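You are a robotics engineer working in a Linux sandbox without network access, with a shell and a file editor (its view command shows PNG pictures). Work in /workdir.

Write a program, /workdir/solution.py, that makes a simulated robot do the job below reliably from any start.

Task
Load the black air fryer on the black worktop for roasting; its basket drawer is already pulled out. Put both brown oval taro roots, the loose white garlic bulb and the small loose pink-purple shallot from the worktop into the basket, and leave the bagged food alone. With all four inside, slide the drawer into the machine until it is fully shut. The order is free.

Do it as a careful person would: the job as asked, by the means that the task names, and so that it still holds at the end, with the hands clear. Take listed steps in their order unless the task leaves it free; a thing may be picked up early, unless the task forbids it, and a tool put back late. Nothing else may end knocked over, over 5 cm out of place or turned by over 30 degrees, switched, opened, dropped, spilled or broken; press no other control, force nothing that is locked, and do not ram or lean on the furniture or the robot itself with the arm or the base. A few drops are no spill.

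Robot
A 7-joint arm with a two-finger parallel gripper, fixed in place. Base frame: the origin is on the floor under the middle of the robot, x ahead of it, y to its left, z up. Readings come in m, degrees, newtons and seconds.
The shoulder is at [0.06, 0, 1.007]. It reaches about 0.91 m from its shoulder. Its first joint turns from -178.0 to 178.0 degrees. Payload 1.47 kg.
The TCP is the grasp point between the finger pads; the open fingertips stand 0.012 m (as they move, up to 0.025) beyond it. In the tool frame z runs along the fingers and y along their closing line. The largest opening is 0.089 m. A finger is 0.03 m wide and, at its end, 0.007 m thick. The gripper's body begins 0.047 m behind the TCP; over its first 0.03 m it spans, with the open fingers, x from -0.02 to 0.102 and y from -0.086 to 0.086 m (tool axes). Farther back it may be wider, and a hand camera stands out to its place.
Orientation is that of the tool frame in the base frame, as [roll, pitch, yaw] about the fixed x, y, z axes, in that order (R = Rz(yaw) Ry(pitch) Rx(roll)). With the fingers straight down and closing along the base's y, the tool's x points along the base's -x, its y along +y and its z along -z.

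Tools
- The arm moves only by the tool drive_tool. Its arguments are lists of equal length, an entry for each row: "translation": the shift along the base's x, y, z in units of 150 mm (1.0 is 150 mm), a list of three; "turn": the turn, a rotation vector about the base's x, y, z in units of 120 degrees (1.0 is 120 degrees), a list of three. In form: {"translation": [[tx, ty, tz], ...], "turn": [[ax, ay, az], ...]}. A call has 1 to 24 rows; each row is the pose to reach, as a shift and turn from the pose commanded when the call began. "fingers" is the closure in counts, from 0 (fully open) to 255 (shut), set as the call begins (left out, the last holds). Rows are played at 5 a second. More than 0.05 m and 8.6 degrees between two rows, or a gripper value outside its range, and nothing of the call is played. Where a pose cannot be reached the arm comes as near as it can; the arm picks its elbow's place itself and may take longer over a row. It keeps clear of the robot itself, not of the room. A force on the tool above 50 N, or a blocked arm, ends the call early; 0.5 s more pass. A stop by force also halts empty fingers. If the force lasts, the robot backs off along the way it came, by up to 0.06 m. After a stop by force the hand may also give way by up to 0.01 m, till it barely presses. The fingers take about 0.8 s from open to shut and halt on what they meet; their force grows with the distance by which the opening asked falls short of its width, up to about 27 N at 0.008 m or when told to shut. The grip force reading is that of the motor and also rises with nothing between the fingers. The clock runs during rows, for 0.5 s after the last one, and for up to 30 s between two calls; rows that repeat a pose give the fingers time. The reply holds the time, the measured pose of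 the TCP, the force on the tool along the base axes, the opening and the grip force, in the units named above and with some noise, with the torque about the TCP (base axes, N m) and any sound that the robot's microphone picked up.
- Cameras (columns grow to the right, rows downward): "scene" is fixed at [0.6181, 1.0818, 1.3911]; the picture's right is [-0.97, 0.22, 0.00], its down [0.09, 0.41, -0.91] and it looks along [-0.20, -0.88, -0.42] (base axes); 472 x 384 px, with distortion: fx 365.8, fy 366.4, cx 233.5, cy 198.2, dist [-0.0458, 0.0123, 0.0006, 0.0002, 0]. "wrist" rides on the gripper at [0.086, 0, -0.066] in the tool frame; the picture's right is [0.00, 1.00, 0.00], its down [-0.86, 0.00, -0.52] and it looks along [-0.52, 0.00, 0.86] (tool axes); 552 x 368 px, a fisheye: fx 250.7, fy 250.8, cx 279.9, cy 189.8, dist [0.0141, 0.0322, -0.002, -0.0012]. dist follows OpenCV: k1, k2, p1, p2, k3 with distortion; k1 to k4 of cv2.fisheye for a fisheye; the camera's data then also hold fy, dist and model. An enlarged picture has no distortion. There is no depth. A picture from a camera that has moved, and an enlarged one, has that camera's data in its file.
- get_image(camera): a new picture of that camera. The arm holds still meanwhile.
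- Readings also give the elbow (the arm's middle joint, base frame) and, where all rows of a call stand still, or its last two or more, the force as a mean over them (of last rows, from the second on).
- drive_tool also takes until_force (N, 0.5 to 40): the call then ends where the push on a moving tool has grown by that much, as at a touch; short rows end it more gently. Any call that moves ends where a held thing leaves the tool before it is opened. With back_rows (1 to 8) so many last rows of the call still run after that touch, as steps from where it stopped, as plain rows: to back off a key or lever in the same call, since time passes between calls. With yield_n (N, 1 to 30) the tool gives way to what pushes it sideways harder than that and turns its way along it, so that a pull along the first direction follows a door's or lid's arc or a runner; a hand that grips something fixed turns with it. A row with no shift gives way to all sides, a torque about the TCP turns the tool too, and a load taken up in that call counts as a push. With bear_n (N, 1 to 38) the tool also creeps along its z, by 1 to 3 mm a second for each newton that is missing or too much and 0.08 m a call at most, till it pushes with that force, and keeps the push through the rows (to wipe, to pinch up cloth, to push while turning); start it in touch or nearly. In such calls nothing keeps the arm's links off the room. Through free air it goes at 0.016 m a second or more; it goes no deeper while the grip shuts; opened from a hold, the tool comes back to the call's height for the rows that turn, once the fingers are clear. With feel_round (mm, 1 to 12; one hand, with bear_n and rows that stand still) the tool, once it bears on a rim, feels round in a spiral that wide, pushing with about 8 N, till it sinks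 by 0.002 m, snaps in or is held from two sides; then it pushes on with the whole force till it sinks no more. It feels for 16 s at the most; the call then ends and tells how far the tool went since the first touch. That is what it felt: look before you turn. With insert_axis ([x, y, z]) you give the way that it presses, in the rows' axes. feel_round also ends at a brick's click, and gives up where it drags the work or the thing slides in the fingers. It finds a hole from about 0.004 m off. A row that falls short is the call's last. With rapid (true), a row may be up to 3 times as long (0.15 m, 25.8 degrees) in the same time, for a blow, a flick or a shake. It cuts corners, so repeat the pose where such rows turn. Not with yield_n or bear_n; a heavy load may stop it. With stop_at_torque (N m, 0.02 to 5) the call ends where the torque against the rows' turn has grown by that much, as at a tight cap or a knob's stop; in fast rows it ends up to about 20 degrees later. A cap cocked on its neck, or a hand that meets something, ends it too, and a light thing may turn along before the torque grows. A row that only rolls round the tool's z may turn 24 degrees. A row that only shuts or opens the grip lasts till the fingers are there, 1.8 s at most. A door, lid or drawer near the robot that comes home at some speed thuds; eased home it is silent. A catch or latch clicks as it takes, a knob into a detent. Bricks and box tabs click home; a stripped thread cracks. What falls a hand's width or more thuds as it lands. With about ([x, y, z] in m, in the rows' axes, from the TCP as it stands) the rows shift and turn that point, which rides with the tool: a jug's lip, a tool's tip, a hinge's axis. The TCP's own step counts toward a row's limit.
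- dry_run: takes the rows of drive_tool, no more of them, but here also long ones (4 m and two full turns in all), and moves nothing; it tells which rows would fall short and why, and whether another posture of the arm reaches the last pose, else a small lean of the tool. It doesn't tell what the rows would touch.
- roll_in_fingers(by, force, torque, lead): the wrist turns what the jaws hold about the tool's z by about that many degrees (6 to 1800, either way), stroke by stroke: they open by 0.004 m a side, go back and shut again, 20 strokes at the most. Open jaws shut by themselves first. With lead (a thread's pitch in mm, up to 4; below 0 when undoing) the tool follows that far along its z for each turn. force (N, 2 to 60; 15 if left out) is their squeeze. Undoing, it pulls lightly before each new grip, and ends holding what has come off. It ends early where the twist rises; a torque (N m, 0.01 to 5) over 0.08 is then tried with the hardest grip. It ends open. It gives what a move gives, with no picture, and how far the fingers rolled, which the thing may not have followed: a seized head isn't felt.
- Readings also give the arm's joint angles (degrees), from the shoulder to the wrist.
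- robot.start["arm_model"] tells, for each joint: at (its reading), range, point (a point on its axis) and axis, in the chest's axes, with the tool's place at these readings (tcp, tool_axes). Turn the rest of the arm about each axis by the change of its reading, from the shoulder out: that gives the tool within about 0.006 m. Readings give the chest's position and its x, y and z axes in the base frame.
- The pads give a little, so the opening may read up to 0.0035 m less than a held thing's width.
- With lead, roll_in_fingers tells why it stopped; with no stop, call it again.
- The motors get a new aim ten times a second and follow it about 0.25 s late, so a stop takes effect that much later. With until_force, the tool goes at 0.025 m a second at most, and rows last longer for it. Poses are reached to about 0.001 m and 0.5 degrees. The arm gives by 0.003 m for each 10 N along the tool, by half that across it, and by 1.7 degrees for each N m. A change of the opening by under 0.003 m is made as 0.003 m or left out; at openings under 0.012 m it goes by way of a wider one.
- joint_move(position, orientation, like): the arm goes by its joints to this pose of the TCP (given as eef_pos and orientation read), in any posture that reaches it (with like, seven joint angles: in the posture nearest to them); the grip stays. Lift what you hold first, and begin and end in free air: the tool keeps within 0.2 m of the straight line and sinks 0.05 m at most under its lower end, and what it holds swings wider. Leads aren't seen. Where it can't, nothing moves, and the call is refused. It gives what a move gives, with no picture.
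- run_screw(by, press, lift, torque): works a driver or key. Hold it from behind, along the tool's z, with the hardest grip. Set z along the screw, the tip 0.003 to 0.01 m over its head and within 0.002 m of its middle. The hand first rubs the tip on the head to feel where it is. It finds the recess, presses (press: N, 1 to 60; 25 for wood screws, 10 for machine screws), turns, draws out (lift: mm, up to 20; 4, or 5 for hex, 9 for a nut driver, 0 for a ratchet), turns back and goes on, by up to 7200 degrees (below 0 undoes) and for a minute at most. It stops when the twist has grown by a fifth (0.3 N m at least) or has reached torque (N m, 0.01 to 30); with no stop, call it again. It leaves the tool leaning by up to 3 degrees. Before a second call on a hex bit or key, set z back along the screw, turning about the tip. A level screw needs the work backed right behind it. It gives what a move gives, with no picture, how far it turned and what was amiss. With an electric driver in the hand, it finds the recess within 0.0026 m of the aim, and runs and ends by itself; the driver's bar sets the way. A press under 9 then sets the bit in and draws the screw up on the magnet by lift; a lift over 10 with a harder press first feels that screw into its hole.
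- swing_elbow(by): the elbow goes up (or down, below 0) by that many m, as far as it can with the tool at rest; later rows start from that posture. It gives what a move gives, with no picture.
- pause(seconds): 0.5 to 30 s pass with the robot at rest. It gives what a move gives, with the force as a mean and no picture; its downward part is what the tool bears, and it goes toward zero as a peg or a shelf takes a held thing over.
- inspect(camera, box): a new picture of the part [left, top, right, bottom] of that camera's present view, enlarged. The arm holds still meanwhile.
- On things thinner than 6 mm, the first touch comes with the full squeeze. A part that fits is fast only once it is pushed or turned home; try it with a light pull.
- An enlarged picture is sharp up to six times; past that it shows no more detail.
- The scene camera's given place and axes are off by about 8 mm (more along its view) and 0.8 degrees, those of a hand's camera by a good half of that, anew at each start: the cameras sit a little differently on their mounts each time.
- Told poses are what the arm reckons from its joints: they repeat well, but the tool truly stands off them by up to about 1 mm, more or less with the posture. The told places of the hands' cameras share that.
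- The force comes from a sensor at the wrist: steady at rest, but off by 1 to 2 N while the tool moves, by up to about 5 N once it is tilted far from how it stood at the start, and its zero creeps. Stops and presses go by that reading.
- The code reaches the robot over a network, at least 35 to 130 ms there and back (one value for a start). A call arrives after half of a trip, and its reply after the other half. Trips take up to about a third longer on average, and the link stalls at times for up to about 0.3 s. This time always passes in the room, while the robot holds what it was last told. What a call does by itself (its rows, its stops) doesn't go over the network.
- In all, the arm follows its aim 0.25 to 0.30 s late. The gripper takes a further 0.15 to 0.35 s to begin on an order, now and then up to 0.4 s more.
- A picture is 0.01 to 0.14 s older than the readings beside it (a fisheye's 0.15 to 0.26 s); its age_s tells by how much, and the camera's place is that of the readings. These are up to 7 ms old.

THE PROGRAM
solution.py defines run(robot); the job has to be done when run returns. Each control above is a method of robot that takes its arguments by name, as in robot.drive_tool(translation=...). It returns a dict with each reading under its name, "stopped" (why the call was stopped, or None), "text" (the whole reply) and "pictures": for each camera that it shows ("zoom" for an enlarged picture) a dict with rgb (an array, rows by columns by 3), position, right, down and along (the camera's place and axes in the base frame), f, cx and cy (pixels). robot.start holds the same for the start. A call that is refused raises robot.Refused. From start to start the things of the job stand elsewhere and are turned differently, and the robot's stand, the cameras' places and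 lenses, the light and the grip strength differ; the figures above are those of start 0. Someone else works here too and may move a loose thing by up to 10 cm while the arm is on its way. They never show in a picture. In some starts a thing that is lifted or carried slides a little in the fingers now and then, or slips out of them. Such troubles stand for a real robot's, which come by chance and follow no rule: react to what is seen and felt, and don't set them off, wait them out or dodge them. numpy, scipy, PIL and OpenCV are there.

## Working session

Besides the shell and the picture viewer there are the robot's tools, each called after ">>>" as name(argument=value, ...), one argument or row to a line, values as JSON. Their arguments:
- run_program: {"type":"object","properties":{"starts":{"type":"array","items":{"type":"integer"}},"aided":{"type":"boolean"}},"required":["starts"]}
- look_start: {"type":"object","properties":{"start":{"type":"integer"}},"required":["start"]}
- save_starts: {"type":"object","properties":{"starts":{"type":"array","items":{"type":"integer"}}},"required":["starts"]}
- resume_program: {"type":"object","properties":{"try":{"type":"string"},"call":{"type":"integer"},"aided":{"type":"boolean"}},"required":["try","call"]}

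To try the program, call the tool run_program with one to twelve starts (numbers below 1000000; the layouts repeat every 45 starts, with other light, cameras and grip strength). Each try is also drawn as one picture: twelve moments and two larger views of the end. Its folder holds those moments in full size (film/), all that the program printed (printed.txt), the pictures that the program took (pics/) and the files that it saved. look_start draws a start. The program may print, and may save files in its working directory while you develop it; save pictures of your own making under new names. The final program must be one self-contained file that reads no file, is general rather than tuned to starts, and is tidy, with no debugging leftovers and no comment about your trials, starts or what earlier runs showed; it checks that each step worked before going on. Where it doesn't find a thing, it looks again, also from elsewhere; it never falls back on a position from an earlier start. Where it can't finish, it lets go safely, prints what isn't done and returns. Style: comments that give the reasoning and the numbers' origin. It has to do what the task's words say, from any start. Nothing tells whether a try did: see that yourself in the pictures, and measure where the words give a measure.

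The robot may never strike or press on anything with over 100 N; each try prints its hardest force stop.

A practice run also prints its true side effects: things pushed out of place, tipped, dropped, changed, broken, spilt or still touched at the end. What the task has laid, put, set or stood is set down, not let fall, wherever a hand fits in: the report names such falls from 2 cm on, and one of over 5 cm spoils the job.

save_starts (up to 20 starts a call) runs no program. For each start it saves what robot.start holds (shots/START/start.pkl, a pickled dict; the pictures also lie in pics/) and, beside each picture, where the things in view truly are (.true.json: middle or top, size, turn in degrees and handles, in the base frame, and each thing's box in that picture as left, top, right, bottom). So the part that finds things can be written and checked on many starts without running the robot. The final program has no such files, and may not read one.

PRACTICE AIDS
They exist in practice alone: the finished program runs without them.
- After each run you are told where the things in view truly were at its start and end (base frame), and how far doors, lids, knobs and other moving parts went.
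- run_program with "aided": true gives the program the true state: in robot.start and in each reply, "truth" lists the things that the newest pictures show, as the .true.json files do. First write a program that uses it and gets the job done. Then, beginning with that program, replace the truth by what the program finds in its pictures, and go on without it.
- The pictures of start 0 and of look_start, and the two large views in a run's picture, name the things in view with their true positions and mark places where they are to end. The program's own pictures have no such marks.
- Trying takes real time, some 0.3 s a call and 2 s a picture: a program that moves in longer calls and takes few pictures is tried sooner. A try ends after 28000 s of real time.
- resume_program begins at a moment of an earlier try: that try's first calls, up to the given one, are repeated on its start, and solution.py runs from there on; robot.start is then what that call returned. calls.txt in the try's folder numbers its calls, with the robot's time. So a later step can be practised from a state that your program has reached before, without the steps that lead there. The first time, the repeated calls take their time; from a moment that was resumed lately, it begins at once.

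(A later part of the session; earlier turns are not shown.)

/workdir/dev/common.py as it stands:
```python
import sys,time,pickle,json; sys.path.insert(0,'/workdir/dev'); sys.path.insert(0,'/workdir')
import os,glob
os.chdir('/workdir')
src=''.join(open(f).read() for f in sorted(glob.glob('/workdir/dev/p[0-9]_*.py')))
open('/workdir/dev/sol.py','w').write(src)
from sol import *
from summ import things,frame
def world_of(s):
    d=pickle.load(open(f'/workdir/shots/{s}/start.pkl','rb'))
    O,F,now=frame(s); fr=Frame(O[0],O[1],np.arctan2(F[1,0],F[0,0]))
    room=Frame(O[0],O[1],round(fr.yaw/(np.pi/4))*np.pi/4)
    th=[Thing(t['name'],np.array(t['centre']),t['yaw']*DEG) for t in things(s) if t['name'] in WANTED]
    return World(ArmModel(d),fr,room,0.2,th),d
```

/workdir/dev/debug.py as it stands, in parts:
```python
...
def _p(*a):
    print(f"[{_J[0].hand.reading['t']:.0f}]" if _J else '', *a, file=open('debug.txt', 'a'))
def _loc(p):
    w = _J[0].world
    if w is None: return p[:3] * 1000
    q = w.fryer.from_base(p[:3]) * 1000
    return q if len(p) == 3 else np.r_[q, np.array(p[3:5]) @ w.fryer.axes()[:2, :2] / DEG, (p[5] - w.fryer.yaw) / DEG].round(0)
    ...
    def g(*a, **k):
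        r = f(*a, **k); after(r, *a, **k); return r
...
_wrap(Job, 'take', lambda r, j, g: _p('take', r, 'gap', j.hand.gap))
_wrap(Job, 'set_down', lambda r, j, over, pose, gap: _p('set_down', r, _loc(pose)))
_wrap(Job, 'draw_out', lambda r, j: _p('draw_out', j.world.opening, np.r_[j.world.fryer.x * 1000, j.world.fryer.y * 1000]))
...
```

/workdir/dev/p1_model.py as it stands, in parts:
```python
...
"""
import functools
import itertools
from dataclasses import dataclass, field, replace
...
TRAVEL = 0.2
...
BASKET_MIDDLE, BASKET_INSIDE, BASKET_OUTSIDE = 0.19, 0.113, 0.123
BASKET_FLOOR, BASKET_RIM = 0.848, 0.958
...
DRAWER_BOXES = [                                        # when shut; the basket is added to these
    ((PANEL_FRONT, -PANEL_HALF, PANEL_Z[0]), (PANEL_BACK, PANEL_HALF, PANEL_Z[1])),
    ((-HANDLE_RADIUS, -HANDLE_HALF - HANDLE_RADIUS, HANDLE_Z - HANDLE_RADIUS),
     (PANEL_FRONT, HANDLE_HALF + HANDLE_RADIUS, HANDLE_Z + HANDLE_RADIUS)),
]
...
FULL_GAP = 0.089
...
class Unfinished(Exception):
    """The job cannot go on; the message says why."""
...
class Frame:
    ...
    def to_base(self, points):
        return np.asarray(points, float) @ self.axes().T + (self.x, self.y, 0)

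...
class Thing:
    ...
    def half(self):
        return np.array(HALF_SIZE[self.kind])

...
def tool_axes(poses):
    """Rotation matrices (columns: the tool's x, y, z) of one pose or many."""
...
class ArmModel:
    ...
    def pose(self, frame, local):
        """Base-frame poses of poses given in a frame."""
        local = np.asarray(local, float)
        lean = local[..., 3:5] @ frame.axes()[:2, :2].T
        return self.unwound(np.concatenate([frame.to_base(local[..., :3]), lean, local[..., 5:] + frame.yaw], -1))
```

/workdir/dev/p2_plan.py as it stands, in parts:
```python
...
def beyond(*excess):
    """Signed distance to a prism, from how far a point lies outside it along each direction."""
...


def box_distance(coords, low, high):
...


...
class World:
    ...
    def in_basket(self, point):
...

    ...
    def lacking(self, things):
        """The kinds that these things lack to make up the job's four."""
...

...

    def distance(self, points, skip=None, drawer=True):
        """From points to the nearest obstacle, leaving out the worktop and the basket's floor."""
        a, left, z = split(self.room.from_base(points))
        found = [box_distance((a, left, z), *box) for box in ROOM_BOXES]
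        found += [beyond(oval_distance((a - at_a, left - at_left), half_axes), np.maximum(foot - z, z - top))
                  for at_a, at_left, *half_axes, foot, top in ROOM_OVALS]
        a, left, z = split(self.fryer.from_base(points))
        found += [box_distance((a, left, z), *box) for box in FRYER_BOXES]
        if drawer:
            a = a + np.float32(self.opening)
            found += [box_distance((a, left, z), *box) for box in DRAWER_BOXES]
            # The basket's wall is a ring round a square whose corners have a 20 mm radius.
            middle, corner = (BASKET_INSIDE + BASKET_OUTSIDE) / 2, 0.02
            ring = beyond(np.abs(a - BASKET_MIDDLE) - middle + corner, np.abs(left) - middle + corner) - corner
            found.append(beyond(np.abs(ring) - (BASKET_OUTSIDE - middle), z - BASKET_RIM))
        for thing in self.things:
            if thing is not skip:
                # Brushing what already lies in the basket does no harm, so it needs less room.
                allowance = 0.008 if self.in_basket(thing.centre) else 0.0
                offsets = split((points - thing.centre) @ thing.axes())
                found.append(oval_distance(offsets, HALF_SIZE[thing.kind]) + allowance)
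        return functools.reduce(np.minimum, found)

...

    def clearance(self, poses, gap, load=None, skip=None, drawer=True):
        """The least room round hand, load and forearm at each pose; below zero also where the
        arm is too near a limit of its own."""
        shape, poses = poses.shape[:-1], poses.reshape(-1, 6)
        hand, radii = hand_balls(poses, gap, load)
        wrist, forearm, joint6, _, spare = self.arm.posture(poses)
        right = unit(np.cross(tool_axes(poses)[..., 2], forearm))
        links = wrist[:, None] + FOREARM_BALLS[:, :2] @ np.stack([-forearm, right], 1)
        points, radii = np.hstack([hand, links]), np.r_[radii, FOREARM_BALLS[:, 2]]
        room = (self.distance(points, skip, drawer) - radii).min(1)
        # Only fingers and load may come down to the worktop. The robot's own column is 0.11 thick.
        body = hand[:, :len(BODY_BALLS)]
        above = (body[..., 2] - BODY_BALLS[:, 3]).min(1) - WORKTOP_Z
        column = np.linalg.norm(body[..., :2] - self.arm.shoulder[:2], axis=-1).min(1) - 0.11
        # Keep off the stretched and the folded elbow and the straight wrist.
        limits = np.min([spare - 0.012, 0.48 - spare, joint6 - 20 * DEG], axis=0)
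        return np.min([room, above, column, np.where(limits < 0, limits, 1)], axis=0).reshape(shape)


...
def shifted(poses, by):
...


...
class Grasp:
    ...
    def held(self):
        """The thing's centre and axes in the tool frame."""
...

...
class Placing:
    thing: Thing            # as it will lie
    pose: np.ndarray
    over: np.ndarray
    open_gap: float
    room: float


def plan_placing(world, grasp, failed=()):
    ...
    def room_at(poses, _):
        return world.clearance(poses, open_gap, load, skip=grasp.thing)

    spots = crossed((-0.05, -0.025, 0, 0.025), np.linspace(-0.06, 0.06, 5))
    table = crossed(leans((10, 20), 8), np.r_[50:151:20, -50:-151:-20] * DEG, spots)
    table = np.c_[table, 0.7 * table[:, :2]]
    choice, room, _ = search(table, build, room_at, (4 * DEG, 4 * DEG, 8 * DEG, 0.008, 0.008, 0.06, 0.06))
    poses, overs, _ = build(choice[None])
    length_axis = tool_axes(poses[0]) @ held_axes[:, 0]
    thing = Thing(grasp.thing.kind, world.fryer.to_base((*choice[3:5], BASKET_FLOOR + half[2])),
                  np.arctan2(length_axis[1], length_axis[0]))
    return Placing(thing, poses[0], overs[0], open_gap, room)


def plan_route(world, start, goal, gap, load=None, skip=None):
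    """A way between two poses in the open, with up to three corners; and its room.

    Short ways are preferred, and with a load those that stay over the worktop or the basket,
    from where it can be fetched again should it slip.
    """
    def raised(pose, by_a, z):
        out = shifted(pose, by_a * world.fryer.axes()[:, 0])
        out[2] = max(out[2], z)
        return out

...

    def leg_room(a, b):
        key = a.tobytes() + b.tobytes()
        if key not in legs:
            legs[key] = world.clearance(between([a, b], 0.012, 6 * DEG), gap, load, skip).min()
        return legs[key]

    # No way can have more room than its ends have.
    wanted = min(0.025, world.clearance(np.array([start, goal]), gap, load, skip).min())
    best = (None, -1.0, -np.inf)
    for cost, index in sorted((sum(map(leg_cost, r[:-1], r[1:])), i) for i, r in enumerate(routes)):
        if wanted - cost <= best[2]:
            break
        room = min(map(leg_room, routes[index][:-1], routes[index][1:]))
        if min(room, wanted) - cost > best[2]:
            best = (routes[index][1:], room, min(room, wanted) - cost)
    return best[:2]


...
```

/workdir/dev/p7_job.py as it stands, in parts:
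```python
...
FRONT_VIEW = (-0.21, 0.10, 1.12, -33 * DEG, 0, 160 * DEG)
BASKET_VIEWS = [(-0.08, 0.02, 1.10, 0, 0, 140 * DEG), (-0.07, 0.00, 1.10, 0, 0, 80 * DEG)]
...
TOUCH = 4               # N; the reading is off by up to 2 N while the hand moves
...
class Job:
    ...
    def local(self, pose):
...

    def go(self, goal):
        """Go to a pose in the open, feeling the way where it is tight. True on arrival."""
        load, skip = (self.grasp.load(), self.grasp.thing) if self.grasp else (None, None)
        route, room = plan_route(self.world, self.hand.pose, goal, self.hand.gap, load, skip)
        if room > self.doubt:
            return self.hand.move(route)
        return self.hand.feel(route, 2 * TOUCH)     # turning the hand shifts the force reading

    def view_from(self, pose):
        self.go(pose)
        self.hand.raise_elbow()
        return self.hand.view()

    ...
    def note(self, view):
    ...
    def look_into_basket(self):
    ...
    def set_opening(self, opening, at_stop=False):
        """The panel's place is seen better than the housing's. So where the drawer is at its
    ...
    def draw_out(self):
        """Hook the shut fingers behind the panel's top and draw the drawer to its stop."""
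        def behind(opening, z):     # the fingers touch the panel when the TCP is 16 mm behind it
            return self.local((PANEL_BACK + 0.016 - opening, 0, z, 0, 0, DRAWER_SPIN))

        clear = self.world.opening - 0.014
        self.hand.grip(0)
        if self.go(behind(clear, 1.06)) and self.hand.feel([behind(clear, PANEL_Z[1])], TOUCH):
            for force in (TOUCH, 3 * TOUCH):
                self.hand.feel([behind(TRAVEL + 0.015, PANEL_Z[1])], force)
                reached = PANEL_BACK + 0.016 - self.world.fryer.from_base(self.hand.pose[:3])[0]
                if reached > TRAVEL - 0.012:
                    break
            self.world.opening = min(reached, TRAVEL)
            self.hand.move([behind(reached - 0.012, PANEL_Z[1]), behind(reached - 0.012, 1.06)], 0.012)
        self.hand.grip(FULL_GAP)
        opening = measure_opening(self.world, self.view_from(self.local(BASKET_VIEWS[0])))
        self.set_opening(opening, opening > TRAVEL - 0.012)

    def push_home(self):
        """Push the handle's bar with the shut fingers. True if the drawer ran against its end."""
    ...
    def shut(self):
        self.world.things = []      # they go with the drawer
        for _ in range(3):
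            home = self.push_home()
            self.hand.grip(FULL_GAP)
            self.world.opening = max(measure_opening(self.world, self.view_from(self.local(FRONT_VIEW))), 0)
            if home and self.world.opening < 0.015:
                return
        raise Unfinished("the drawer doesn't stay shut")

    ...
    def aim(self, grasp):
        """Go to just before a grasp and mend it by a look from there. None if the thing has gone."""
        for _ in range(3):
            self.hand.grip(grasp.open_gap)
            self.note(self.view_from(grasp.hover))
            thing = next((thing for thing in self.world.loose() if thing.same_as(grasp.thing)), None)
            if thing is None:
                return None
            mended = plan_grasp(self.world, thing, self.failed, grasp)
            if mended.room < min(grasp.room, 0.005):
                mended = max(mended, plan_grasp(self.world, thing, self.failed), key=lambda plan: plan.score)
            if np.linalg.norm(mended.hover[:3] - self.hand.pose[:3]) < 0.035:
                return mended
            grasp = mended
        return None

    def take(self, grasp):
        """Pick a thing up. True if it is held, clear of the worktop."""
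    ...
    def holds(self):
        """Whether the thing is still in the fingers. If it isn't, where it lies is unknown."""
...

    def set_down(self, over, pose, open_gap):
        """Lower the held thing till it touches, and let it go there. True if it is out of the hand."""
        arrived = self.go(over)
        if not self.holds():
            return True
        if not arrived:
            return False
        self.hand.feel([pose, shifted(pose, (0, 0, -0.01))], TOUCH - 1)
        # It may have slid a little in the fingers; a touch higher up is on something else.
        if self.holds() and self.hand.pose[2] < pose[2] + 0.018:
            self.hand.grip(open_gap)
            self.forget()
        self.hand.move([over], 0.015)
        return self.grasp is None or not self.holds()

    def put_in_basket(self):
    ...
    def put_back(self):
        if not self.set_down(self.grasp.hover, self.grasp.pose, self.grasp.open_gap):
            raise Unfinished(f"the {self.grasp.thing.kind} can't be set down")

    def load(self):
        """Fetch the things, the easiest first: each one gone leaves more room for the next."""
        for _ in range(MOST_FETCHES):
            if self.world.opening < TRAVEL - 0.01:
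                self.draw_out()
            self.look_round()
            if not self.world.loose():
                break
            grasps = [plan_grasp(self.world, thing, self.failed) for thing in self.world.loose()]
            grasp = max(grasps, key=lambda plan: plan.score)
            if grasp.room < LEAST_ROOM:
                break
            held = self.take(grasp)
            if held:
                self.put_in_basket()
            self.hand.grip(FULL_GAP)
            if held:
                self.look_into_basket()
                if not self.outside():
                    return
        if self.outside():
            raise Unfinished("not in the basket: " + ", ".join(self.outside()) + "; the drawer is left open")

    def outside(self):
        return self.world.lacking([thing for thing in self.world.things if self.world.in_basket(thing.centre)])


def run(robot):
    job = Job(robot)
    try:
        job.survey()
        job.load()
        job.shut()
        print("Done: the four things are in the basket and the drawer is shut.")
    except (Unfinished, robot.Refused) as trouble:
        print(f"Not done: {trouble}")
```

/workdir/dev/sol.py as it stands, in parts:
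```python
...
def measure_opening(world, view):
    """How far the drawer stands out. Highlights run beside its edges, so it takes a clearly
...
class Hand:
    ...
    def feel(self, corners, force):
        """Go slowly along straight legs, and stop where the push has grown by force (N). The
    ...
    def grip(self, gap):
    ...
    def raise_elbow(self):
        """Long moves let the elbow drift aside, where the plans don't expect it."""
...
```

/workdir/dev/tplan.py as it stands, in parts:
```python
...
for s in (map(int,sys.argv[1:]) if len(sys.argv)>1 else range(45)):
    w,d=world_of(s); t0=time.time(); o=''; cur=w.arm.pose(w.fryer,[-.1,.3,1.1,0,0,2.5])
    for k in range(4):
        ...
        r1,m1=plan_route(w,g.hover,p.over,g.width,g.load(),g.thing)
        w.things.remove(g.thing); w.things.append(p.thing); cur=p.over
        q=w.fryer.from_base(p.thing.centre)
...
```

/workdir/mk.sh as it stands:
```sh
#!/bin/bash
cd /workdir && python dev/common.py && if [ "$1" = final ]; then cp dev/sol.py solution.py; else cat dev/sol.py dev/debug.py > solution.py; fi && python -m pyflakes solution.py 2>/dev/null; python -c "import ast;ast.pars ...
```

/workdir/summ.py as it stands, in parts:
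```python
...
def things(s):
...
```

```bash
cd /workdir && cp -r dev dev_bak_012 && python - <<'E'
def edit(p,*pairs):
    s=open(p).read()
    for a,b in pairs:
        assert s.count(a)==1,(p,a,s.count(a))
        s=s.replace(a,b)
    open(p,'w').write(s)
edit('dev/p1_model.py',("import functools\n","import contextlib\nimport functools\n"))
edit('dev/p2_plan.py',
("    def distance(self, points, skip=None, drawer=True):","    def distance(self, points, skip=None):"),
('''        if drawer:
            a = a + np.float32(self.opening)
            found += [box_distance((a, left, z), *box) for box in DRAWER_BOXES]
            # The basket's wall is a ring round a square whose corners have a 20 mm radius.
            middle, corner = (BASKET_INSIDE + BASKET_OUTSIDE) / 2, 0.02
            ring = beyond(np.abs(a - BASKET_MIDDLE) - middle + corner, np.abs(left) - middle + corner) - corner
            found.append(beyond(np.abs(ring) - (BASKET_OUTSIDE - middle), z - BASKET_RIM))
''','''        a = a + np.float32(self.opening)
        found += [box_distance((a, left, z), *box) for box in DRAWER_BOXES]
        # The basket's wall is a ring round a square whose corners have a 20 mm radius.
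        middle, corner = (BASKET_INSIDE + BASKET_OUTSIDE) / 2, 0.02
        ring = beyond(np.abs(a - BASKET_MIDDLE) - middle + corner, np.abs(left) - middle + corner) - corner
        found.append(beyond(np.abs(ring) - (BASKET_OUTSIDE - middle), z - BASKET_RIM))
'''),
("load=None, skip=None, drawer=True):","load=None, skip=None):"),
("self.distance(points, skip, drawer)","self.distance(points, skip)"),
("    thing: Thing            # as it will lie\n",""),
('''    length_axis = tool_axes(poses[0]) @ held_axes[:, 0]
    thing = Thing(grasp.thing.kind, world.fryer.to_base((*choice[3:5], BASKET_FLOOR + half[2])),
                  np.arctan2(length_axis[1], length_axis[0]))
    return Placing(thing, poses[0], overs[0], open_gap, room)
''','''    return Placing(poses[0], overs[0], open_gap, room)
'''),
('''    """A way between two poses in the open, with up to three corners; and its room.
''','''    """A way between two poses in the open, with up to three corners, or None; and its room.
'''),
('''    wanted = min(0.025, world.clearance(np.array([start, goal]), gap, load, skip).min())
    best = (None, -1.0, -np.inf)
''','''    at_start, at_goal = world.clearance(np.array([start, goal]), gap, load, skip)
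    wanted = min(0.025, at_start, at_goal)
    # The shapes are generous by up to 15 mm at their corners. A way that cuts deeper would hit.
    best = (None, -1.0, -np.inf)
'''),
('''        if min(room, wanted) - cost > best[2]:
''','''        if room > min(at_start, 0) - 0.015 and min(room, wanted) - cost > best[2]:
'''),
('''    # The shapes are generous by up to 15 mm at their corners. A way that cuts deeper would hit.
    best = (None, -1.0, -np.inf)
''','''    best = (None, -1.0, -np.inf)
'''),
('''        if room > min(at_start, 0) - 0.015''','''        # The shapes are generous by up to 15 mm at their corners. A way that cuts deeper would hit.
        if room > min(at_start, 0) - 0.015'''),
)
edit('dev/p7_job.py',
('''        if room > self.doubt:
''','''        if route is None:
            return False
        if room > self.doubt:
'''),
('''    def view_from(self, pose):
        self.go(pose)
        self.hand.raise_elbow()
''','''    def view_from(self, pose, gap=FULL_GAP):
        """The view from a pose, with the fingers opened out of its way."""
        if self.go(pose) and self.hand.gap < gap - 0.005:
            self.hand.grip(gap)
        self.hand.raise_elbow()
'''),
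('''        clear = self.world.opening - 0.014
''','''        clear, at_stop = self.world.opening - 0.014, False
'''),
('''            self.world.opening = min(reached, TRAVEL)
''','''            self.world.opening, at_stop = min(reached, TRAVEL), bool(self.hand.reading["stopped"])
'''),
('''        self.hand.grip(FULL_GAP)
        opening = measure_opening(self.world, self.view_from(self.local(BASKET_VIEWS[0])))
        self.set_opening(opening, opening > TRAVEL - 0.012)
''','''        opening = measure_opening(self.world, self.view_from(self.local(BASKET_VIEWS[0])))
        self.set_opening(opening, at_stop and opening > TRAVEL - 0.02)      # the housing may be 15 mm off
'''),
('''            home = self.push_home()
            self.hand.grip(FULL_GAP)
''','''            home = self.push_home()
'''),
("self.note(self.view_from(grasp.hover))","self.note(self.view_from(grasp.hover, grasp.open_gap))"),
('''    def set_down(self, over, pose, open_gap):
        """Lower the held thing till it touches, and let it go there. True if it is out of the hand."""
        arrived = self.go(over)
        if not self.holds():
            return True
        if not arrived:
            return False
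        self.hand.feel([pose, shifted(pose, (0, 0, -0.01))], TOUCH - 1)
        # It may have slid a little in the fingers; a touch higher up is on something else.
        if self.holds() and self.hand.pose[2] < pose[2] + 0.018:
''','''    def set_down(self, over, pose, open_gap, anywhere=False):
        """Lower the held thing till it touches, and let it go there. True if it is out of the hand."""
        arrived = self.go(over)
        if not self.holds():
            return True
        if not arrived and not anywhere:
            return False
        self.hand.feel([pose, shifted(pose, (0, 0, -0.01))], TOUCH - 1)
        # It may have slid a little in the fingers; a touch higher up is on something else.
        if self.holds() and (anywhere or self.hand.pose[2] < pose[2] + 0.018):
'''),
('''        if not self.set_down(self.grasp.hover, self.grasp.pose, self.grasp.open_gap):
            raise Unfinished(f"the {self.grasp.thing.kind} can't be set down")
''','''        self.set_down(self.grasp.hover, self.grasp.pose, self.grasp.open_gap, anywhere=True)
'''),
('''            held = self.take(grasp)
            if held:
                self.put_in_basket()
            self.hand.grip(FULL_GAP)
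            if held:
                self.look_into_basket()
''','''            if self.take(grasp):
                self.put_in_basket()
                self.look_into_basket()
'''),
('''        return self.world.lacking([thing for thing in self.world.things if self.world.in_basket(thing.centre)])
''','''        return self.world.lacking([thing for thing in self.world.things if self.world.in_basket(thing.centre)])

    def withdraw(self):
        """Leave off safely: what is held goes back to where it lay, and the hand stands clear."""
        if self.grasp:
            self.put_back()
        if self.world:
            self.go(self.local(FRONT_VIEW))
'''),
('''        print(f"Not done: {trouble}")''','''        print(f"Not done: {trouble}")
        with contextlib.suppress(robot.Refused):
            job.withdraw()'''),
)
edit('dev/tplan.py',("w.things.remove(g.thing); w.things.append(p.thing); cur=p.over","c,ha=g.held(); ax=tool_axes(p.pose); la=ax@ha[:,0]; p.thing=Thing(g.thing.kind,np.r_[(p.pose[:3]+ax@c)[:2],BASKET_FLOOR+g.thing.half[2]],np.arctan2(la[1],la[0])); w.things.remove(g.thing); w.things.append(p.thing); cur=p.over"),("[-.1,.3,1.1,0,0,2.5]","[-.1,.35,1.05,0,0,2.5]"))
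edit('dev/debug.py',("lambda r, j, over, pose, gap: _p('set_down', r, _loc(pose))","lambda r, j, over, pose, gap, **k: _p('set_down', r, _loc(pose), k)"))
E
tail -c 200 dev/p7_job.py; ./mk.sh; python dev/tplan.py 2 3; cat dev/brief.py dev/lastbasket.py
```

```text
e basket and the drawer is shut.")
    except (Unfinished, robot.Refused) as trouble:
        print(f"Not done: {trouble}")
        with contextlib.suppress(robot.Refused):
            job.withdraw()
1351 solution.py
2 t g17 ln5 sp103 r-19,19 p16(-24,-57) sp117| t g61 ln11 sp144 r23,18 p14(-27,56) sp-119| s g17 ln9 sp90 r20,17 p11(25,30) sp150| g g16 ln15 sp49 r21,16 p13(3,-11) sp62|  3.3
3 t g20 ln0 sp155 r44,23 p16(-26,-58) sp120| g g16 ln6 sp149 r22,15 p11(25,30) sp150| t g60 ln0 sp90 r14,14 p12(-29,59) sp-59| s g2 ln10 sp90 r11,12 p15(-6,-5) sp63|  3.4
import sys,re,glob
# anomalies only
for d in sorted(glob.glob(f'/workdir/runs/{sys.argv[1]}_start*'),key=lambda f:int(f.split('start')[1])):
    if len(sys.argv)>2 and d.split('start')[1] not in sys.argv[2:]: continue
    print('==',d.split('/')[-1]); L=open(d+'/debug.txt').read().splitlines(); o=''
    for l in L:
        t=l.split(']')[0][1:]
        if ' view' in l: continue
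        if ' survey ' in l: o+=l.split('] ',1)[1].split(' room ')[0]+' '+re.search(r'\] (0\.\d+) mount',l).group(1)+'; '
        elif ' aim ' in l:
            m=re.search(r'aim (\w).* room0 (-?\d+) (?:room (-?\d+) .*pose \[(.*?)\] moved \[(.*?)\]|None)',l)
            if m.group(3) is None: o+=f'\n  {t} AIM-LOST {m.group(1)} '
            else:
                p=[float(x) for x in m.group(4).split()]; mv=(sum(float(x)**2 for x in m.group(5).split()))**.5
                o+=f'\n  {t} {m.group(1)} room {m.group(2)}/{m.group(3)} lean {(p[3]**2+p[4]**2)**.5:.0f} mv {mv:.0f} '
        elif ' take ' in l: o+=l.split('] ',1)[1].replace('take True gap','gap')+' '
        elif ' set_down True' in l: o+='put '
        elif ' short ' in l:
            m=re.search(r"short (\{.*?\}) at \[(.*?)\] goal \[(.*?)\]",l); a,g=[[float(x) for x in m.group(k).split()] for k in (2,3)]
            if "': 3}" in m.group(1) and 'touch' in l and a[2]-g[2]<16: o+=f'touch{a[2]-g[2]-10:+.0f} '
            elif "': 12}" in m.group(1) and 'click' in l: o+=f'\n  click {a[0]:.0f} '
            else: o+='\n    !'+re.sub(r' +',' ',l)+' '
        elif ' tight ' in l: o+='tight'+l.split('route ')[1].split(' to')[0]+' '
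        elif ' end' in l: o+=t
        else: o+=re.sub(r'(\.\d{4})\d+',r'\1',l.split('] ',1)[1])+' '
    print(o)
from common import *
from viz import big
ims=[]
for d in sorted(glob.glob(f'/workdir/runs/{sys.argv[1]}_start*'),key=lambda f:int(f.split('start')[1])):
    L=pickle.load(open(d+'/log.pkl','rb')); k=max(i for i,e in enumerate(L) if e['world'] and e['world']['opening']>.1)
    row=[]
    for e in (L[k],L[-1]):
        row.append(cv2.resize(big(e['picture'],1,.6)[:,60:500],None,fx=.62,fy=.62,interpolation=cv2.INTER_AREA))
    im=np.hstack(row); cv2.putText(im,d.split('start')[1],(5,20),0,.7,(0,0,255),2); ims.append(im)
while len(ims)%3: ims.append(ims[0]*0)
cv2.imwrite('v/a.png',np.vstack([np.hstack(ims[i:i+3]) for i in range(0,len(ims),3)]))
```

>>> run_program(
  starts=[95,131,113,106,114,119,91,92,94,127,101,121],
)

```text
start 95: the program ran to its end; ended at 284 s after 137 calls; force stops 0; side effects: none; picture: runs/013_start95/film.png
truly, at the start (base frame, m): taro root middle [0.464, 0.382, 0.841], turned -178.0 degrees; taro root middle [0.563, 0.326, 0.841], turned -133.0 degrees; garlic bulb middle [0.59, 0.413, 0.837], turned -116.0 degrees; shallot middle [0.545, 0.63, 0.833], turned -159.0 degrees; air fryer drawer middle [0.42, 0.09, 0.911], slid to 0.1884 (shut 0.0, open 0.2)
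truly, at the end (base frame, m): air fryer drawer middle [0.608, 0.09, 0.911], slid to 0.0 (shut 0.0, open 0.2); air fryer heat dial middle [0.538, 0.142, 1.103], turned to 0.0 degrees (shut 0.0, open 230.0); air fryer timer dial middle [0.538, 0.038, 1.103], turned to 0.0 degrees (shut 0.0, open 240.0); air fryer middle [0.699, 0.09, 1.01], turned -90.0 degrees
truly, parts that move: air fryer drawer slides from 0 (shut) to 200 (open) mm: 188.4 at the start, -0 to 200 on the way, 0 at the end; air fryer heat dial turns from 0 (shut) to 230 (open) degrees: 0 at the start, 0 to 0 on the way, 0 at the end; air fryer timer dial turns from 0 (shut) to 240 (open) degrees: 0 at the start, 0 to 0 on the way, 0 at the end; rice cooker lever slides from 0 (shut) to 16 (open) mm: -0 at the start, -0 to -0 on the way, -0 at the end
Done: the four things are in the basket and the drawer is shut.

start 131: the program ran to its end; ended at 268 s after 128 calls; force stops 0; side effects: none; picture: runs/013_start131/film.png
truly, at the start (base frame, m): taro root middle [0.603, -0.223, 0.841], turned -31.0 degrees; air fryer basket top [0.481, -0.353, 0.848], turned -135.0 degrees; taro root middle [0.771, -0.085, 0.841], turned -62.0 degrees; garlic bulb middle [0.803, -0.189, 0.837], turned 134.0 degrees; shallot middle [0.84, 0.006, 0.833], turned -26.0 degrees; air fryer drawer middle [0.423, -0.295, 0.911], slid to 0.2 (shut 0.0, open 0.2); air fryer timer dial middle [0.478, -0.424, 1.103], turned to 0.0 degrees (shut 0.0, open 240.0); air fryer heat dial middle [0.551, -0.35, 1.103], turned to 0.0 degrees (shut 0.0, open 230.0)
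truly, at the end (base frame, m): air fryer drawer middle [0.564, -0.437, 0.911], slid to 0.0 (shut 0.0, open 0.2); air fryer heat dial middle [0.551, -0.35, 1.103], turned to 0.0 degrees (shut 0.0, open 230.0); air fryer timer dial middle [0.478, -0.424, 1.103], turned to 0.0 degrees (shut 0.0, open 240.0); air fryer middle [0.628, -0.501, 1.01], turned -135.0 degrees
truly, parts that move: air fryer drawer slides from 0 (shut) to 200 (open) mm: 200 at the start, -0 to 200 on the way, 0 at the end; air fryer timer dial turns from 0 (shut) to 240 (open) degrees: 0 at the start, 0 to 0 on the way, 0 at the end; air fryer heat dial turns from 0 (shut) to 230 (open) degrees: 0 at the start, 0 to 0 on the way, 0 at the end; rice cooker lever slides from 0 (shut) to 16 (open) mm: -0 at the start, -0 to -0 on the way, -0 at the end
Done: the four things are in the basket and the drawer is shut.

start 113: the program ran to its end; ended at 256 s after 126 calls; force stops 0; side effects: none; picture: runs/013_start113/film.png
truly, at the start (base frame, m): taro root middle [0.533, -0.481, 0.841], turned 1.0 degrees; air fryer basket top [0.09, -0.49, 0.848], turned -180.0 degrees; taro root middle [0.366, -0.567, 0.841], turned -87.0 degrees; garlic bulb middle [0.357, -0.478, 0.837], turned -33.0 degrees; shallot middle [0.263, -0.511, 0.833], turned 108.0 degrees; air fryer drawer middle [0.09, -0.408, 0.911], slid to 0.2 (shut 0.0, open 0.2); air fryer heat dial middle [0.142, -0.537, 1.103], turned to 0.0 degrees (shut 0.0, open 230.0); air fryer timer dial middle [0.038, -0.537, 1.103], turned to 0.0 degrees (shut 0.0, open 240.0); market bag middle [0.217, -0.494, 1.665], turned 180.0 degrees; air fryer middle [0.09, -0.699, 1.01], turned -180.0 degrees
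truly, at the end (base frame, m): air fryer drawer middle [0.09, -0.608, 0.911], slid to 0.0 (shut 0.0, open 0.2); air fryer heat dial middle [0.142, -0.537, 1.103], turned to 0.0 degrees (shut 0.0, open 230.0); air fryer timer dial middle [0.038, -0.537, 1.103], turned to 0.0 degrees (shut 0.0, open 240.0); air fryer middle [0.09, -0.699, 1.01], turned -180.0 degrees
truly, parts that move: air fryer drawer slides from 0 (shut) to 200 (open) mm: 200 at the start, -0 to 200 on the way, 0 at the end; air fryer heat dial turns from 0 (shut) to 230 (open) degrees: 0 at the start, 0 to 0 on the way, 0 at the end; air fryer timer dial turns from 0 (shut) to 240 (open) degrees: 0 at the start, 0 to 0 on the way, 0 at the end; rice cooker lever slides from 0 (shut) to 16 (open) mm: -0 at the start, -0 to -0 on the way, -0 at the end
Done: the four things are in the basket and the drawer is shut.

start 106: the program ran to its end; ended at 255 s after 129 calls; force stops 0; side effects: none; picture: runs/013_start106/film.png
truly, at the start (base frame, m): taro root middle [0.632, -0.039, 0.841], turned -3.0 degrees; taro root middle [0.822, 0.149, 0.841], turned 140.0 degrees; garlic bulb middle [0.679, 0.031, 0.837], turned 69.0 degrees; shallot middle [0.751, -0.008, 0.833], turned -145.0 degrees; air fryer drawer middle [0.388, -0.189, 0.911], slid to 0.2 (shut 0.0, open 0.2)
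truly, at the end (base frame, m): air fryer drawer middle [0.529, -0.331, 0.911], slid to 0.0 (shut 0.0, open 0.2); air fryer heat dial middle [0.516, -0.244, 1.103], turned to 0.0 degrees (shut 0.0, open 230.0); air fryer timer dial middle [0.442, -0.318, 1.103], turned to 0.0 degrees (shut 0.0, open 240.0); air fryer middle [0.593, -0.395, 1.01], turned -135.0 degrees
truly, parts that move: air fryer drawer slides from 0 (shut) to 200 (open) mm: 200 at the start, -0 to 200 on the way, 0 at the end; air fryer heat dial turns from 0 (shut) to 230 (open) degrees: 0 at the start, 0 to 0 on the way, 0 at the end; air fryer timer dial turns from 0 (shut) to 240 (open) degrees: 0 at the start, 0 to 0 on the way, 0 at the end; rice cooker lever slides from 0 (shut) to 16 (open) mm: -0 at the start, -0 to -0 on the way, -0 at the end
Done: the four things are in the basket and the drawer is shut.

start 114: the program ran to its end; ended at 323 s after 162 calls; force stops 0; side effects: none; picture: runs/013_start114/film.png
truly, at the start (base frame, m): taro root middle [0.566, -0.139, 0.841], turned 33.0 degrees; air fryer basket top [0.446, -0.247, 0.848], turned -135.0 degrees; taro root middle [0.713, -0.014, 0.841], turned 31.0 degrees; garlic bulb middle [0.676, -0.097, 0.837], turned -5.0 degrees; shallot middle [0.812, 0.075, 0.833], turned 172.0 degrees; air fryer drawer middle [0.388, -0.189, 0.911], slid to 0.2 (shut 0.0, open 0.2); air fryer heat dial middle [0.516, -0.244, 1.103], turned to 0.0 degrees (shut 0.0, open 230.0); air fryer timer dial middle [0.442, -0.318, 1.103], turned to 0.0 degrees (shut 0.0, open 240.0)
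truly, at the end (base frame, m): air fryer drawer middle [0.529, -0.331, 0.911], slid to 0.0 (shut 0.0, open 0.2); air fryer heat dial middle [0.516, -0.244, 1.103], turned to 0.0 degrees (shut 0.0, open 230.0); air fryer timer dial middle [0.442, -0.318, 1.103], turned to 0.0 degrees (shut 0.0, open 240.0); air fryer middle [0.593, -0.395, 1.01], turned -135.0 degrees
truly, parts that move: air fryer drawer slides from 0 (shut) to 200 (open) mm: 200 at the start, -0 to 200 on the way, 0 at the end; air fryer heat dial turns from 0 (shut) to 230 (open) degrees: 0 at the start, 0 to 0 on the way, 0 at the end; air fryer timer dial turns from 0 (shut) to 240 (open) degrees: 0 at the start, 0 to 0 on the way, 0 at the end; rice cooker lever slides from 0 (shut) to 16 (open) mm: -0 at the start, -0 to -0 on the way, -0 at the end
Done: the four things are in the basket and the drawer is shut.

start 119: the program ran to its end; ended at 301 s after 144 calls; force stops 0; side effects: none; picture: runs/013_start119/film.png
truly, at the start (base frame, m): taro root middle [0.745, -0.182, 0.841], turned -149.0 degrees; air fryer basket top [0.481, -0.353, 0.848], turned -135.0 degrees; taro root middle [0.773, -0.039, 0.841], turned -65.0 degrees; garlic bulb middle [0.679, -0.243, 0.837], turned -106.0 degrees; shallot middle [0.829, 0.018, 0.833], turned 161.0 degrees; air fryer drawer middle [0.423, -0.295, 0.911], slid to 0.2 (shut 0.0, open 0.2); air fryer heat dial middle [0.551, -0.35, 1.103], turned to 0.0 degrees (shut 0.0, open 230.0); air fryer timer dial middle [0.478, -0.424, 1.103], turned to 0.0 degrees (shut 0.0, open 240.0)
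truly, at the end (base frame, m): air fryer drawer middle [0.564, -0.437, 0.911], slid to 0.0 (shut 0.0, open 0.2); air fryer heat dial middle [0.551, -0.35, 1.103], turned to 0.0 degrees (shut 0.0, open 230.0); air fryer timer dial middle [0.478, -0.424, 1.103], turned to 0.0 degrees (shut 0.0, open 240.0); air fryer middle [0.628, -0.501, 1.01], turned -135.0 degrees
truly, parts that move: air fryer drawer slides from 0 (shut) to 200 (open) mm: 200 at the start, -0 to 200 on the way, 0 at the end; air fryer heat dial turns from 0 (shut) to 230 (open) degrees: 0 at the start, 0 to 0 on the way, 0 at the end; air fryer timer dial turns from 0 (shut) to 240 (open) degrees: 0 at the start, 0 to 0 on the way, 0 at the end; rice cooker lever slides from 0 (shut) to 16 (open) mm: -0 at the start, -0 to -0 on the way, -0 at the end
Done: the four things are in the basket and the drawer is shut.

start 91: the program ran to its end; ended at 317 s after 164 calls; force stops 0; side effects: none; picture: runs/013_start91/film.png
truly, at the start (base frame, m): taro root middle [0.066, 0.641, 0.841], turned -46.0 degrees; air fryer basket top [0.247, 0.445, 0.848], turned -45.0 degrees; taro root middle [0.012, 0.694, 0.841], turned 47.0 degrees; garlic bulb middle [0.109, 0.535, 0.837], turned -48.0 degrees; shallot middle [0.133, 0.692, 0.833], turned -172.0 degrees; air fryer drawer middle [0.19, 0.387, 0.911], slid to 0.2 (shut 0.0, open 0.2); air fryer heat dial middle [0.244, 0.516, 1.103], turned to 0.0 degrees (shut 0.0, open 230.0); air fryer timer dial middle [0.318, 0.442, 1.103], turned to 0.0 degrees (shut 0.0, open 240.0)
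truly, at the end (base frame, m): air fryer drawer middle [0.331, 0.529, 0.911], slid to 0.0 (shut 0.0, open 0.2); air fryer heat dial middle [0.244, 0.516, 1.103], turned to 0.0 degrees (shut 0.0, open 230.0); air fryer timer dial middle [0.318, 0.442, 1.103], turned to 0.0 degrees (shut 0.0, open 240.0); air fryer middle [0.395, 0.593, 1.01], turned -45.0 degrees
truly, parts that move: air fryer drawer slides from 0 (shut) to 200 (open) mm: 200 at the start, -0 to 200 on the way, 0 at the end; air fryer heat dial turns from 0 (shut) to 230 (open) degrees: 0 at the start, 0 to 0 on the way, 0 at the end; air fryer timer dial turns from 0 (shut) to 240 (open) degrees: 0 at the start, 0 to 0 on the way, 0 at the end; rice cooker lever slides from 0 (shut) to 16 (open) mm: -0 at the start, -0 to -0 on the way, -0 at the end
Done: the four things are in the basket and the drawer is shut.

start 92: the program ran to its end; ended at 260 s after 126 calls; force stops 0; side effects: none; picture: runs/013_start92/film.png
truly, at the start (base frame, m): taro root middle [0.15, 0.666, 0.841], turned 148.0 degrees; air fryer basket top [0.283, 0.481, 0.848], turned -45.0 degrees; taro root middle [0.013, 0.753, 0.841], turned -171.0 degrees; garlic bulb middle [0.106, 0.771, 0.837], turned 53.0 degrees; shallot middle [0.138, 0.588, 0.833], turned -45.0 degrees; air fryer drawer middle [0.225, 0.423, 0.911], slid to 0.2 (shut 0.0, open 0.2); air fryer timer dial middle [0.353, 0.478, 1.103], turned to 0.0 degrees (shut 0.0, open 240.0); air fryer heat dial middle [0.279, 0.551, 1.103], turned to 0.0 degrees (shut 0.0, open 230.0); market bag middle [0.195, 0.574, 1.665], turned -45.0 degrees; red carrier bag middle [0.311, 0.458, 1.69], turned -45.0 degrees
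truly, at the end (base frame, m): air fryer drawer middle [0.366, 0.564, 0.911], slid to 0.0 (shut 0.0, open 0.2); air fryer heat dial middle [0.279, 0.551, 1.103], turned to 0.0 degrees (shut 0.0, open 230.0); air fryer timer dial middle [0.353, 0.478, 1.103], turned to 0.0 degrees (shut 0.0, open 240.0); air fryer middle [0.43, 0.628, 1.01], turned -45.0 degrees
truly, parts that move: air fryer drawer slides from 0 (shut) to 200 (open) mm: 200 at the start, -0 to 200 on the way, 0 at the end; air fryer timer dial turns from 0 (shut) to 240 (open) degrees: 0 at the start, 0 to 0 on the way, 0 at the end; air fryer heat dial turns from 0 (shut) to 230 (open) degrees: 0 at the start, 0 to 0 on the way, 0 at the end; rice cooker lever slides from 0 (shut) to 16 (open) mm: -0 at the start, -0 to -0 on the way, -0 at the end
Done: the four things are in the basket and the drawer is shut.

start 94: the program ran to its end; ended at 253 s after 124 calls; force stops 0; side effects: none; picture: runs/013_start94/film.png
truly, at the start (base frame, m): taro root middle [0.074, 0.656, 0.841], turned 97.0 degrees; air fryer basket top [0.283, 0.41, 0.848], turned -45.0 degrees; taro root middle [-0.016, 0.743, 0.841], turned 17.0 degrees; garlic bulb middle [0.12, 0.551, 0.837], turned -103.0 degrees; shallot middle [0.006, 0.632, 0.833], turned -45.0 degrees; air fryer drawer middle [0.225, 0.352, 0.911], slid to 0.2 (shut 0.0, open 0.2); air fryer heat dial middle [0.28, 0.48, 1.103], turned to 0.0 degrees (shut 0.0, open 230.0); air fryer timer dial middle [0.353, 0.407, 1.103], turned to 0.0 degrees (shut 0.0, open 240.0); market bag middle [0.196, 0.503, 1.665], turned -45.0 degrees; air fryer middle [0.43, 0.558, 1.01], turned -45.0 degrees
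truly, at the end (base frame, m): air fryer drawer middle [0.366, 0.494, 0.911], slid to 0.0 (shut 0.0, open 0.2); air fryer heat dial middle [0.28, 0.48, 1.103], turned to 0.0 degrees (shut 0.0, open 230.0); air fryer timer dial middle [0.353, 0.407, 1.103], turned to 0.0 degrees (shut 0.0, open 240.0); air fryer middle [0.43, 0.558, 1.01], turned -45.0 degrees
truly, parts that move: air fryer drawer slides from 0 (shut) to 200 (open) mm: 200 at the start, -0 to 200 on the way, 0 at the end; air fryer heat dial turns from 0 (shut) to 230 (open) degrees: 0 at the start, 0 to 0 on the way, 0 at the end; air fryer timer dial turns from 0 (shut) to 240 (open) degrees: 0 at the start, 0 to 0 on the way, 0 at the end; rice cooker lever slides from 0 (shut) to 16 (open) mm: -0 at the start, -0 to -0 on the way, -0 at the end
Done: the four things are in the basket and the drawer is shut.

start 127: the program ran to its end; ended at 323 s after 164 calls; force stops 0; side effects: none; picture: runs/013_start127/film.png
truly, at the start (base frame, m): taro root middle [0.593, -0.066, 0.841], turned -83.0 degrees; air fryer basket top [0.41, -0.283, 0.848], turned -135.0 degrees; taro root middle [0.727, 0.072, 0.841], turned -73.0 degrees; garlic bulb middle [0.67, -0.117, 0.837], turned 27.0 degrees; shallot middle [0.511, -0.165, 0.833], turned 82.0 degrees; air fryer drawer middle [0.352, -0.225, 0.911], slid to 0.2 (shut 0.0, open 0.2); air fryer heat dial middle [0.48, -0.28, 1.103], turned to 0.0 degrees (shut 0.0, open 230.0); air fryer timer dial middle [0.407, -0.353, 1.103], turned to 0.0 degrees (shut 0.0, open 240.0); market bag middle [0.503, -0.196, 1.665], turned -135.0 degrees
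truly, at the end (base frame, m): air fryer drawer middle [0.494, -0.366, 0.911], slid to 0.0 (shut 0.0, open 0.2); air fryer heat dial middle [0.48, -0.28, 1.103], turned to 0.0 degrees (shut 0.0, open 230.0); air fryer timer dial middle [0.407, -0.353, 1.103], turned to 0.0 degrees (shut 0.0, open 240.0); air fryer middle [0.558, -0.43, 1.01], turned -135.0 degrees
truly, parts that move: air fryer drawer slides from 0 (shut) to 200 (open) mm: 200 at the start, -0 to 200 on the way, 0 at the end; air fryer heat dial turns from 0 (shut) to 230 (open) degrees: 0 at the start, 0 to 0 on the way, 0 at the end; air fryer timer dial turns from 0 (shut) to 240 (open) degrees: 0 at the start, 0 to 0 on the way, 0 at the end; rice cooker lever slides from 0 (shut) to 16 (open) mm: -0 at the start, -0 to -0 on the way, -0 at the end
Done: the four things are in the basket and the drawer is shut.

start 101: the program ran to its end; ended at 274 s after 144 calls; force stops 0; side effects: none; picture: runs/013_start101/film.png
truly, at the start (base frame, m): taro root middle [0.486, 0.374, 0.841], turned 32.0 degrees; air fryer basket top [0.495, 0.144, 0.848], turned -91.0 degrees; taro root middle [0.483, 0.539, 0.841], turned -88.0 degrees; garlic bulb middle [0.596, 0.372, 0.837], turned 109.0 degrees; shallot middle [0.605, 0.455, 0.833], turned -15.0 degrees; air fryer drawer middle [0.413, 0.146, 0.911], slid to 0.194 (shut 0.0, open 0.2); air fryer heat dial middle [0.538, 0.195, 1.103], turned to 0.0 degrees (shut 0.0, open 230.0); air fryer timer dial middle [0.536, 0.091, 1.103], turned to 0.0 degrees (shut 0.0, open 240.0); market bag middle [0.494, 0.267, 1.665], turned -90.0 degrees; air fryer middle [0.698, 0.14, 1.01], turned -91.0 degrees
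truly, at the end (base frame, m): air fryer drawer middle [0.607, 0.142, 0.911], slid to 0.0 (shut 0.0, open 0.2); air fryer heat dial middle [0.538, 0.195, 1.103], turned to 0.0 degrees (shut 0.0, open 230.0); air fryer timer dial middle [0.536, 0.091, 1.103], turned to 0.0 degrees (shut 0.0, open 240.0); air fryer middle [0.698, 0.14, 1.01], turned -91.0 degrees
truly, parts that move: air fryer drawer slides from 0 (shut) to 200 (open) mm: 194 at the start, -0 to 194 on the way, 0 at the end; air fryer heat dial turns from 0 (shut) to 230 (open) degrees: 0 at the start, 0 to 0 on the way, 0 at the end; air fryer timer dial turns from 0 (shut) to 240 (open) degrees: 0 at the start, 0 to 0 on the way, 0 at the end; rice cooker lever slides from 0 (shut) to 16 (open) mm: -0 at the start, -0 to -0 on the way, -0 at the end
Done: the four things are in the basket and the drawer is shut.

start 121: the program ran to its end; ended at 270 s after 133 calls; force stops 0; side effects: none; picture: runs/013_start121/film.png
truly, at the start (base frame, m): taro root middle [0.477, 0.253, 0.841], turned 149.0 degrees; air fryer basket top [0.506, 0.09, 0.848], turned -90.0 degrees; taro root middle [0.528, 0.594, 0.841], turned 138.0 degrees; garlic bulb middle [0.562, 0.307, 0.837], turned -25.0 degrees; shallot middle [0.448, 0.525, 0.833], turned 110.0 degrees; air fryer drawer middle [0.424, 0.09, 0.911], slid to 0.1841 (shut 0.0, open 0.2); air fryer heat dial middle [0.537, 0.142, 1.103], turned to 0.0 degrees (shut 0.0, open 230.0); air fryer timer dial middle [0.537, 0.038, 1.103], turned to 0.0 degrees (shut 0.0, open 240.0); market bag middle [0.494, 0.217, 1.665], turned -90.0 degrees
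truly, at the end (base frame, m): air fryer drawer middle [0.608, 0.09, 0.911], slid to 0.0 (shut 0.0, open 0.2); air fryer heat dial middle [0.538, 0.142, 1.103], turned to 0.0 degrees (shut 0.0, open 230.0); air fryer timer dial middle [0.538, 0.038, 1.103], turned to 0.0 degrees (shut 0.0, open 240.0); air fryer middle [0.699, 0.09, 1.01], turned -90.0 degrees
truly, parts that move: air fryer drawer slides from 0 (shut) to 200 (open) mm: 184.1 at the start, -0 to 200 on the way, 0 at the end; air fryer heat dial turns from 0 (shut) to 230 (open) degrees: 0 at the start, 0 to 0 on the way, 0 at the end; air fryer timer dial turns from 0 (shut) to 240 (open) degrees: 0 at the start, 0 to 0 on the way, 0 at the end; rice cooker lever slides from 0 (shut) to 16 (open) mm: -0 at the start, -0 to -0 on the way, -0 at the end
Done: the four things are in the basket and the drawer is shut.
```

```bash
cd /workdir && python dev/brief.py 013 && python dev/lastbasket.py 013
```

```text
== 013_start91
survey [251.4 452.4  45.7] 0.2; 
  37 t room 17/17 lean 1 mv 2 gap 0.0456 touch+1 put 
  116 t room 55/54 lean 1 mv 1 gap 0.044 touch+1 put 
  212 g room 17/16 lean 20 mv 0 gap 0.0456 touch-1 put 
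  255 s room 17/16 lean 18 mv 1 gap 0.0272 touch-1 put 
  click -25 push_home True 0 shut 0.0010 316
== 013_start92
survey [284.3 483.1  45.5] 0.197; 
  40 t room 16/16 lean 6 mv 3 gap 0.0456 touch+0 put 
  86 t room 61/60 lean 11 mv 1 gap 0.044 touch+2 put 
  150 s room 17/16 lean 10 mv 1 gap 0.0275 touch-1 put 
  198 g room 16/16 lean 14 mv 1 gap 0.0451 touch-1 put 
  click -20 push_home True 0 shut 0 260
== 013_start94
survey [290.8 419.1  44.8] 0.2; 
  40 g room 33/31 lean 0 mv 2 gap 0.0472 touch+0 put 
  84 s room 16/16 lean 0 mv 0 gap 0.0284 touch-4 put 
  132 t room 35/36 lean 0 mv 4 gap 0.0469 touch-3 put 
  180 t room 46/42 lean 10 mv 1 gap 0.0439 touch+0 put 
  click -26 push_home True 0 shut 1.7347e-17 252
== 013_start95
survey [500.5  89.1  -0.4] 0.188; 
    ![44] short {'until_force': 4} at [-121. -0. 1005. -0. 0. 130.] goal [-134. -0. 1005. 0. 0. 130.] F [1.0, 0.2, -0.7] gap 0.0 stopped in row 11: touch [] draw_out 0.2 [501.5  89.1] 
  61 g room 17/18 lean 1 mv 1 gap 0.0456 touch+1 put 
  106 t room 59/58 lean 0 mv 0 gap 0.0451 touch+0 put 
  172 t room 16/18 lean 15 mv 1 gap 0.046 touch+0 put 
  223 s room 17/19 lean 21 mv 1 gap 0.0275 touch-3 put 
  click -27 push_home True 0.0007 shut 0 284
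== 013_start101
survey [502.4 142.   -2.4] 0.199; 
  36 t room 58/54 lean 0 mv 1 gap 0.0452 touch+2 put 
  114 t room 37/39 lean 1 mv 1 gap 0.0464 touch+1 put 
  172 s room 16/16 lean 6 mv 2 gap 0.0275 touch-4 put 
  217 g room 16/16 lean 26 mv 2 gap 0.0452 touch+0 put 
  click -30 push_home True 0.0044 shut 0.0010 274
== 013_start106
survey [ 447.3 -249.7  -44.4] 0.196; 
  38 g room 21/21 lean 0 mv 1 gap 0.0455 touch+2 put 
  83 s room 28/27 lean 0 mv 1 gap 0.0278 touch-4 put 
  144 t room 48/48 lean 0 mv 0 gap 0.0455 touch+0 put 
  196 t room 29/26 lean 15 mv 1 gap 0.0429 touch+2 put 
  click -20 push_home True 0 shut 0 254
== 013_start113
survey [  90.7 -499.5  -90. ] 0.199; 
  42 t room 43/40 lean 1 mv 3 gap 0.0461 touch+0 put 
  88 g room 19/19 lean 0 mv 1 gap 0.0463 touch+0 put 
  132 t room 17/18 lean 7 mv 1 gap 0.0444 touch+1 put 
  195 s room 16/17 lean 15 mv 1 gap 0.0319 touch-2 put 
  click -27 push_home True 0.0013 shut 0.0010 256
== 013_start114
survey [ 448.7 -248.3  -44.6] 0.198; 
  43 t room 35/39 lean 1 mv 1 gap 0.046 touch+2 put 
  124 g room 17/16 lean 8 mv 2 gap 0.0475 touch-2 put 
  172 s room 27/26 lean 11 mv 2 gap 0.0281 touch+1 put 
  252 t room 16/15 lean 20 mv 6 gap 0.0492 touch+2 put 
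  click -20 push_home True 0 shut 0 323
== 013_start119
survey [ 484.1 -356.5  -43.6] 0.197; 
  47 t room 21/23 lean 3 mv 4 gap 0.0451 touch+1 put 
  94 t room 21/22 lean 4 mv 1 gap 0.0444 touch+1 put 
  190 g room 17/16 lean 11 mv 2 gap 0.0473 touch-2 put 
  236 s room 63/66 lean 16 mv 2 gap 0.0271 touch+0 put 
  click -22 push_home True 0 shut 0 301
== 013_start121
survey [499.1  91.6   0.1] 0.186; 
    ![42] short {'until_force': 4} at [-120. -0. 1005. 0. 0. 130.] goal [-134. -0. 1005. 0. 0. 130.] F [1.0, 0.2, -0.5] gap 0.0 stopped in row 10: touch [] draw_out 0.2 [497.1  91.6] 
  60 s room 41/46 lean 0 mv 1 gap 0.0273 touch-3 put 
  106 t room 36/32 lean 11 mv 1 gap 0.0429 touch+2 put 
  165 g room 17/16 lean 21 mv 2 gap 0.0397 touch-2 put 
  208 t room 16/16 lean 20 mv 3 gap 0.0524 touch+2 put 
  click -25 push_home True 0 shut 0 269
== 013_start127
survey [ 413.6 -285.6  -44.6] 0.197; 
  41 g room 16/17 lean 1 mv 3 gap 0.0448 touch+2 put 
  120 t room 67/56 lean 1 mv 3 gap 0.0444 touch+1 put 
  181 t room 64/63 lean 0 mv 1 gap 0.0452 touch+0 put 
  264 s room 12/12 lean 22 mv 1 gap 0.028 touch-2 put 
  click -23 push_home True 0 shut 0 323
== 013_start131
survey [ 485.1 -359.7  -45.5] 0.2; 
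  49 t room 58/59 lean 4 mv 2 gap 0.0445 touch+1 put 
  98 g room 24/21 lean 14 mv 2 gap 0.0452 touch-2 put 
  147 s room 40/31 lean 16 mv 3 gap 0.0281 touch-4 put 
  198 t room 16/16 lean 16 mv 3 gap 0.0525 touch+3 put 
  click -25 push_home True 0 shut 0 268
```

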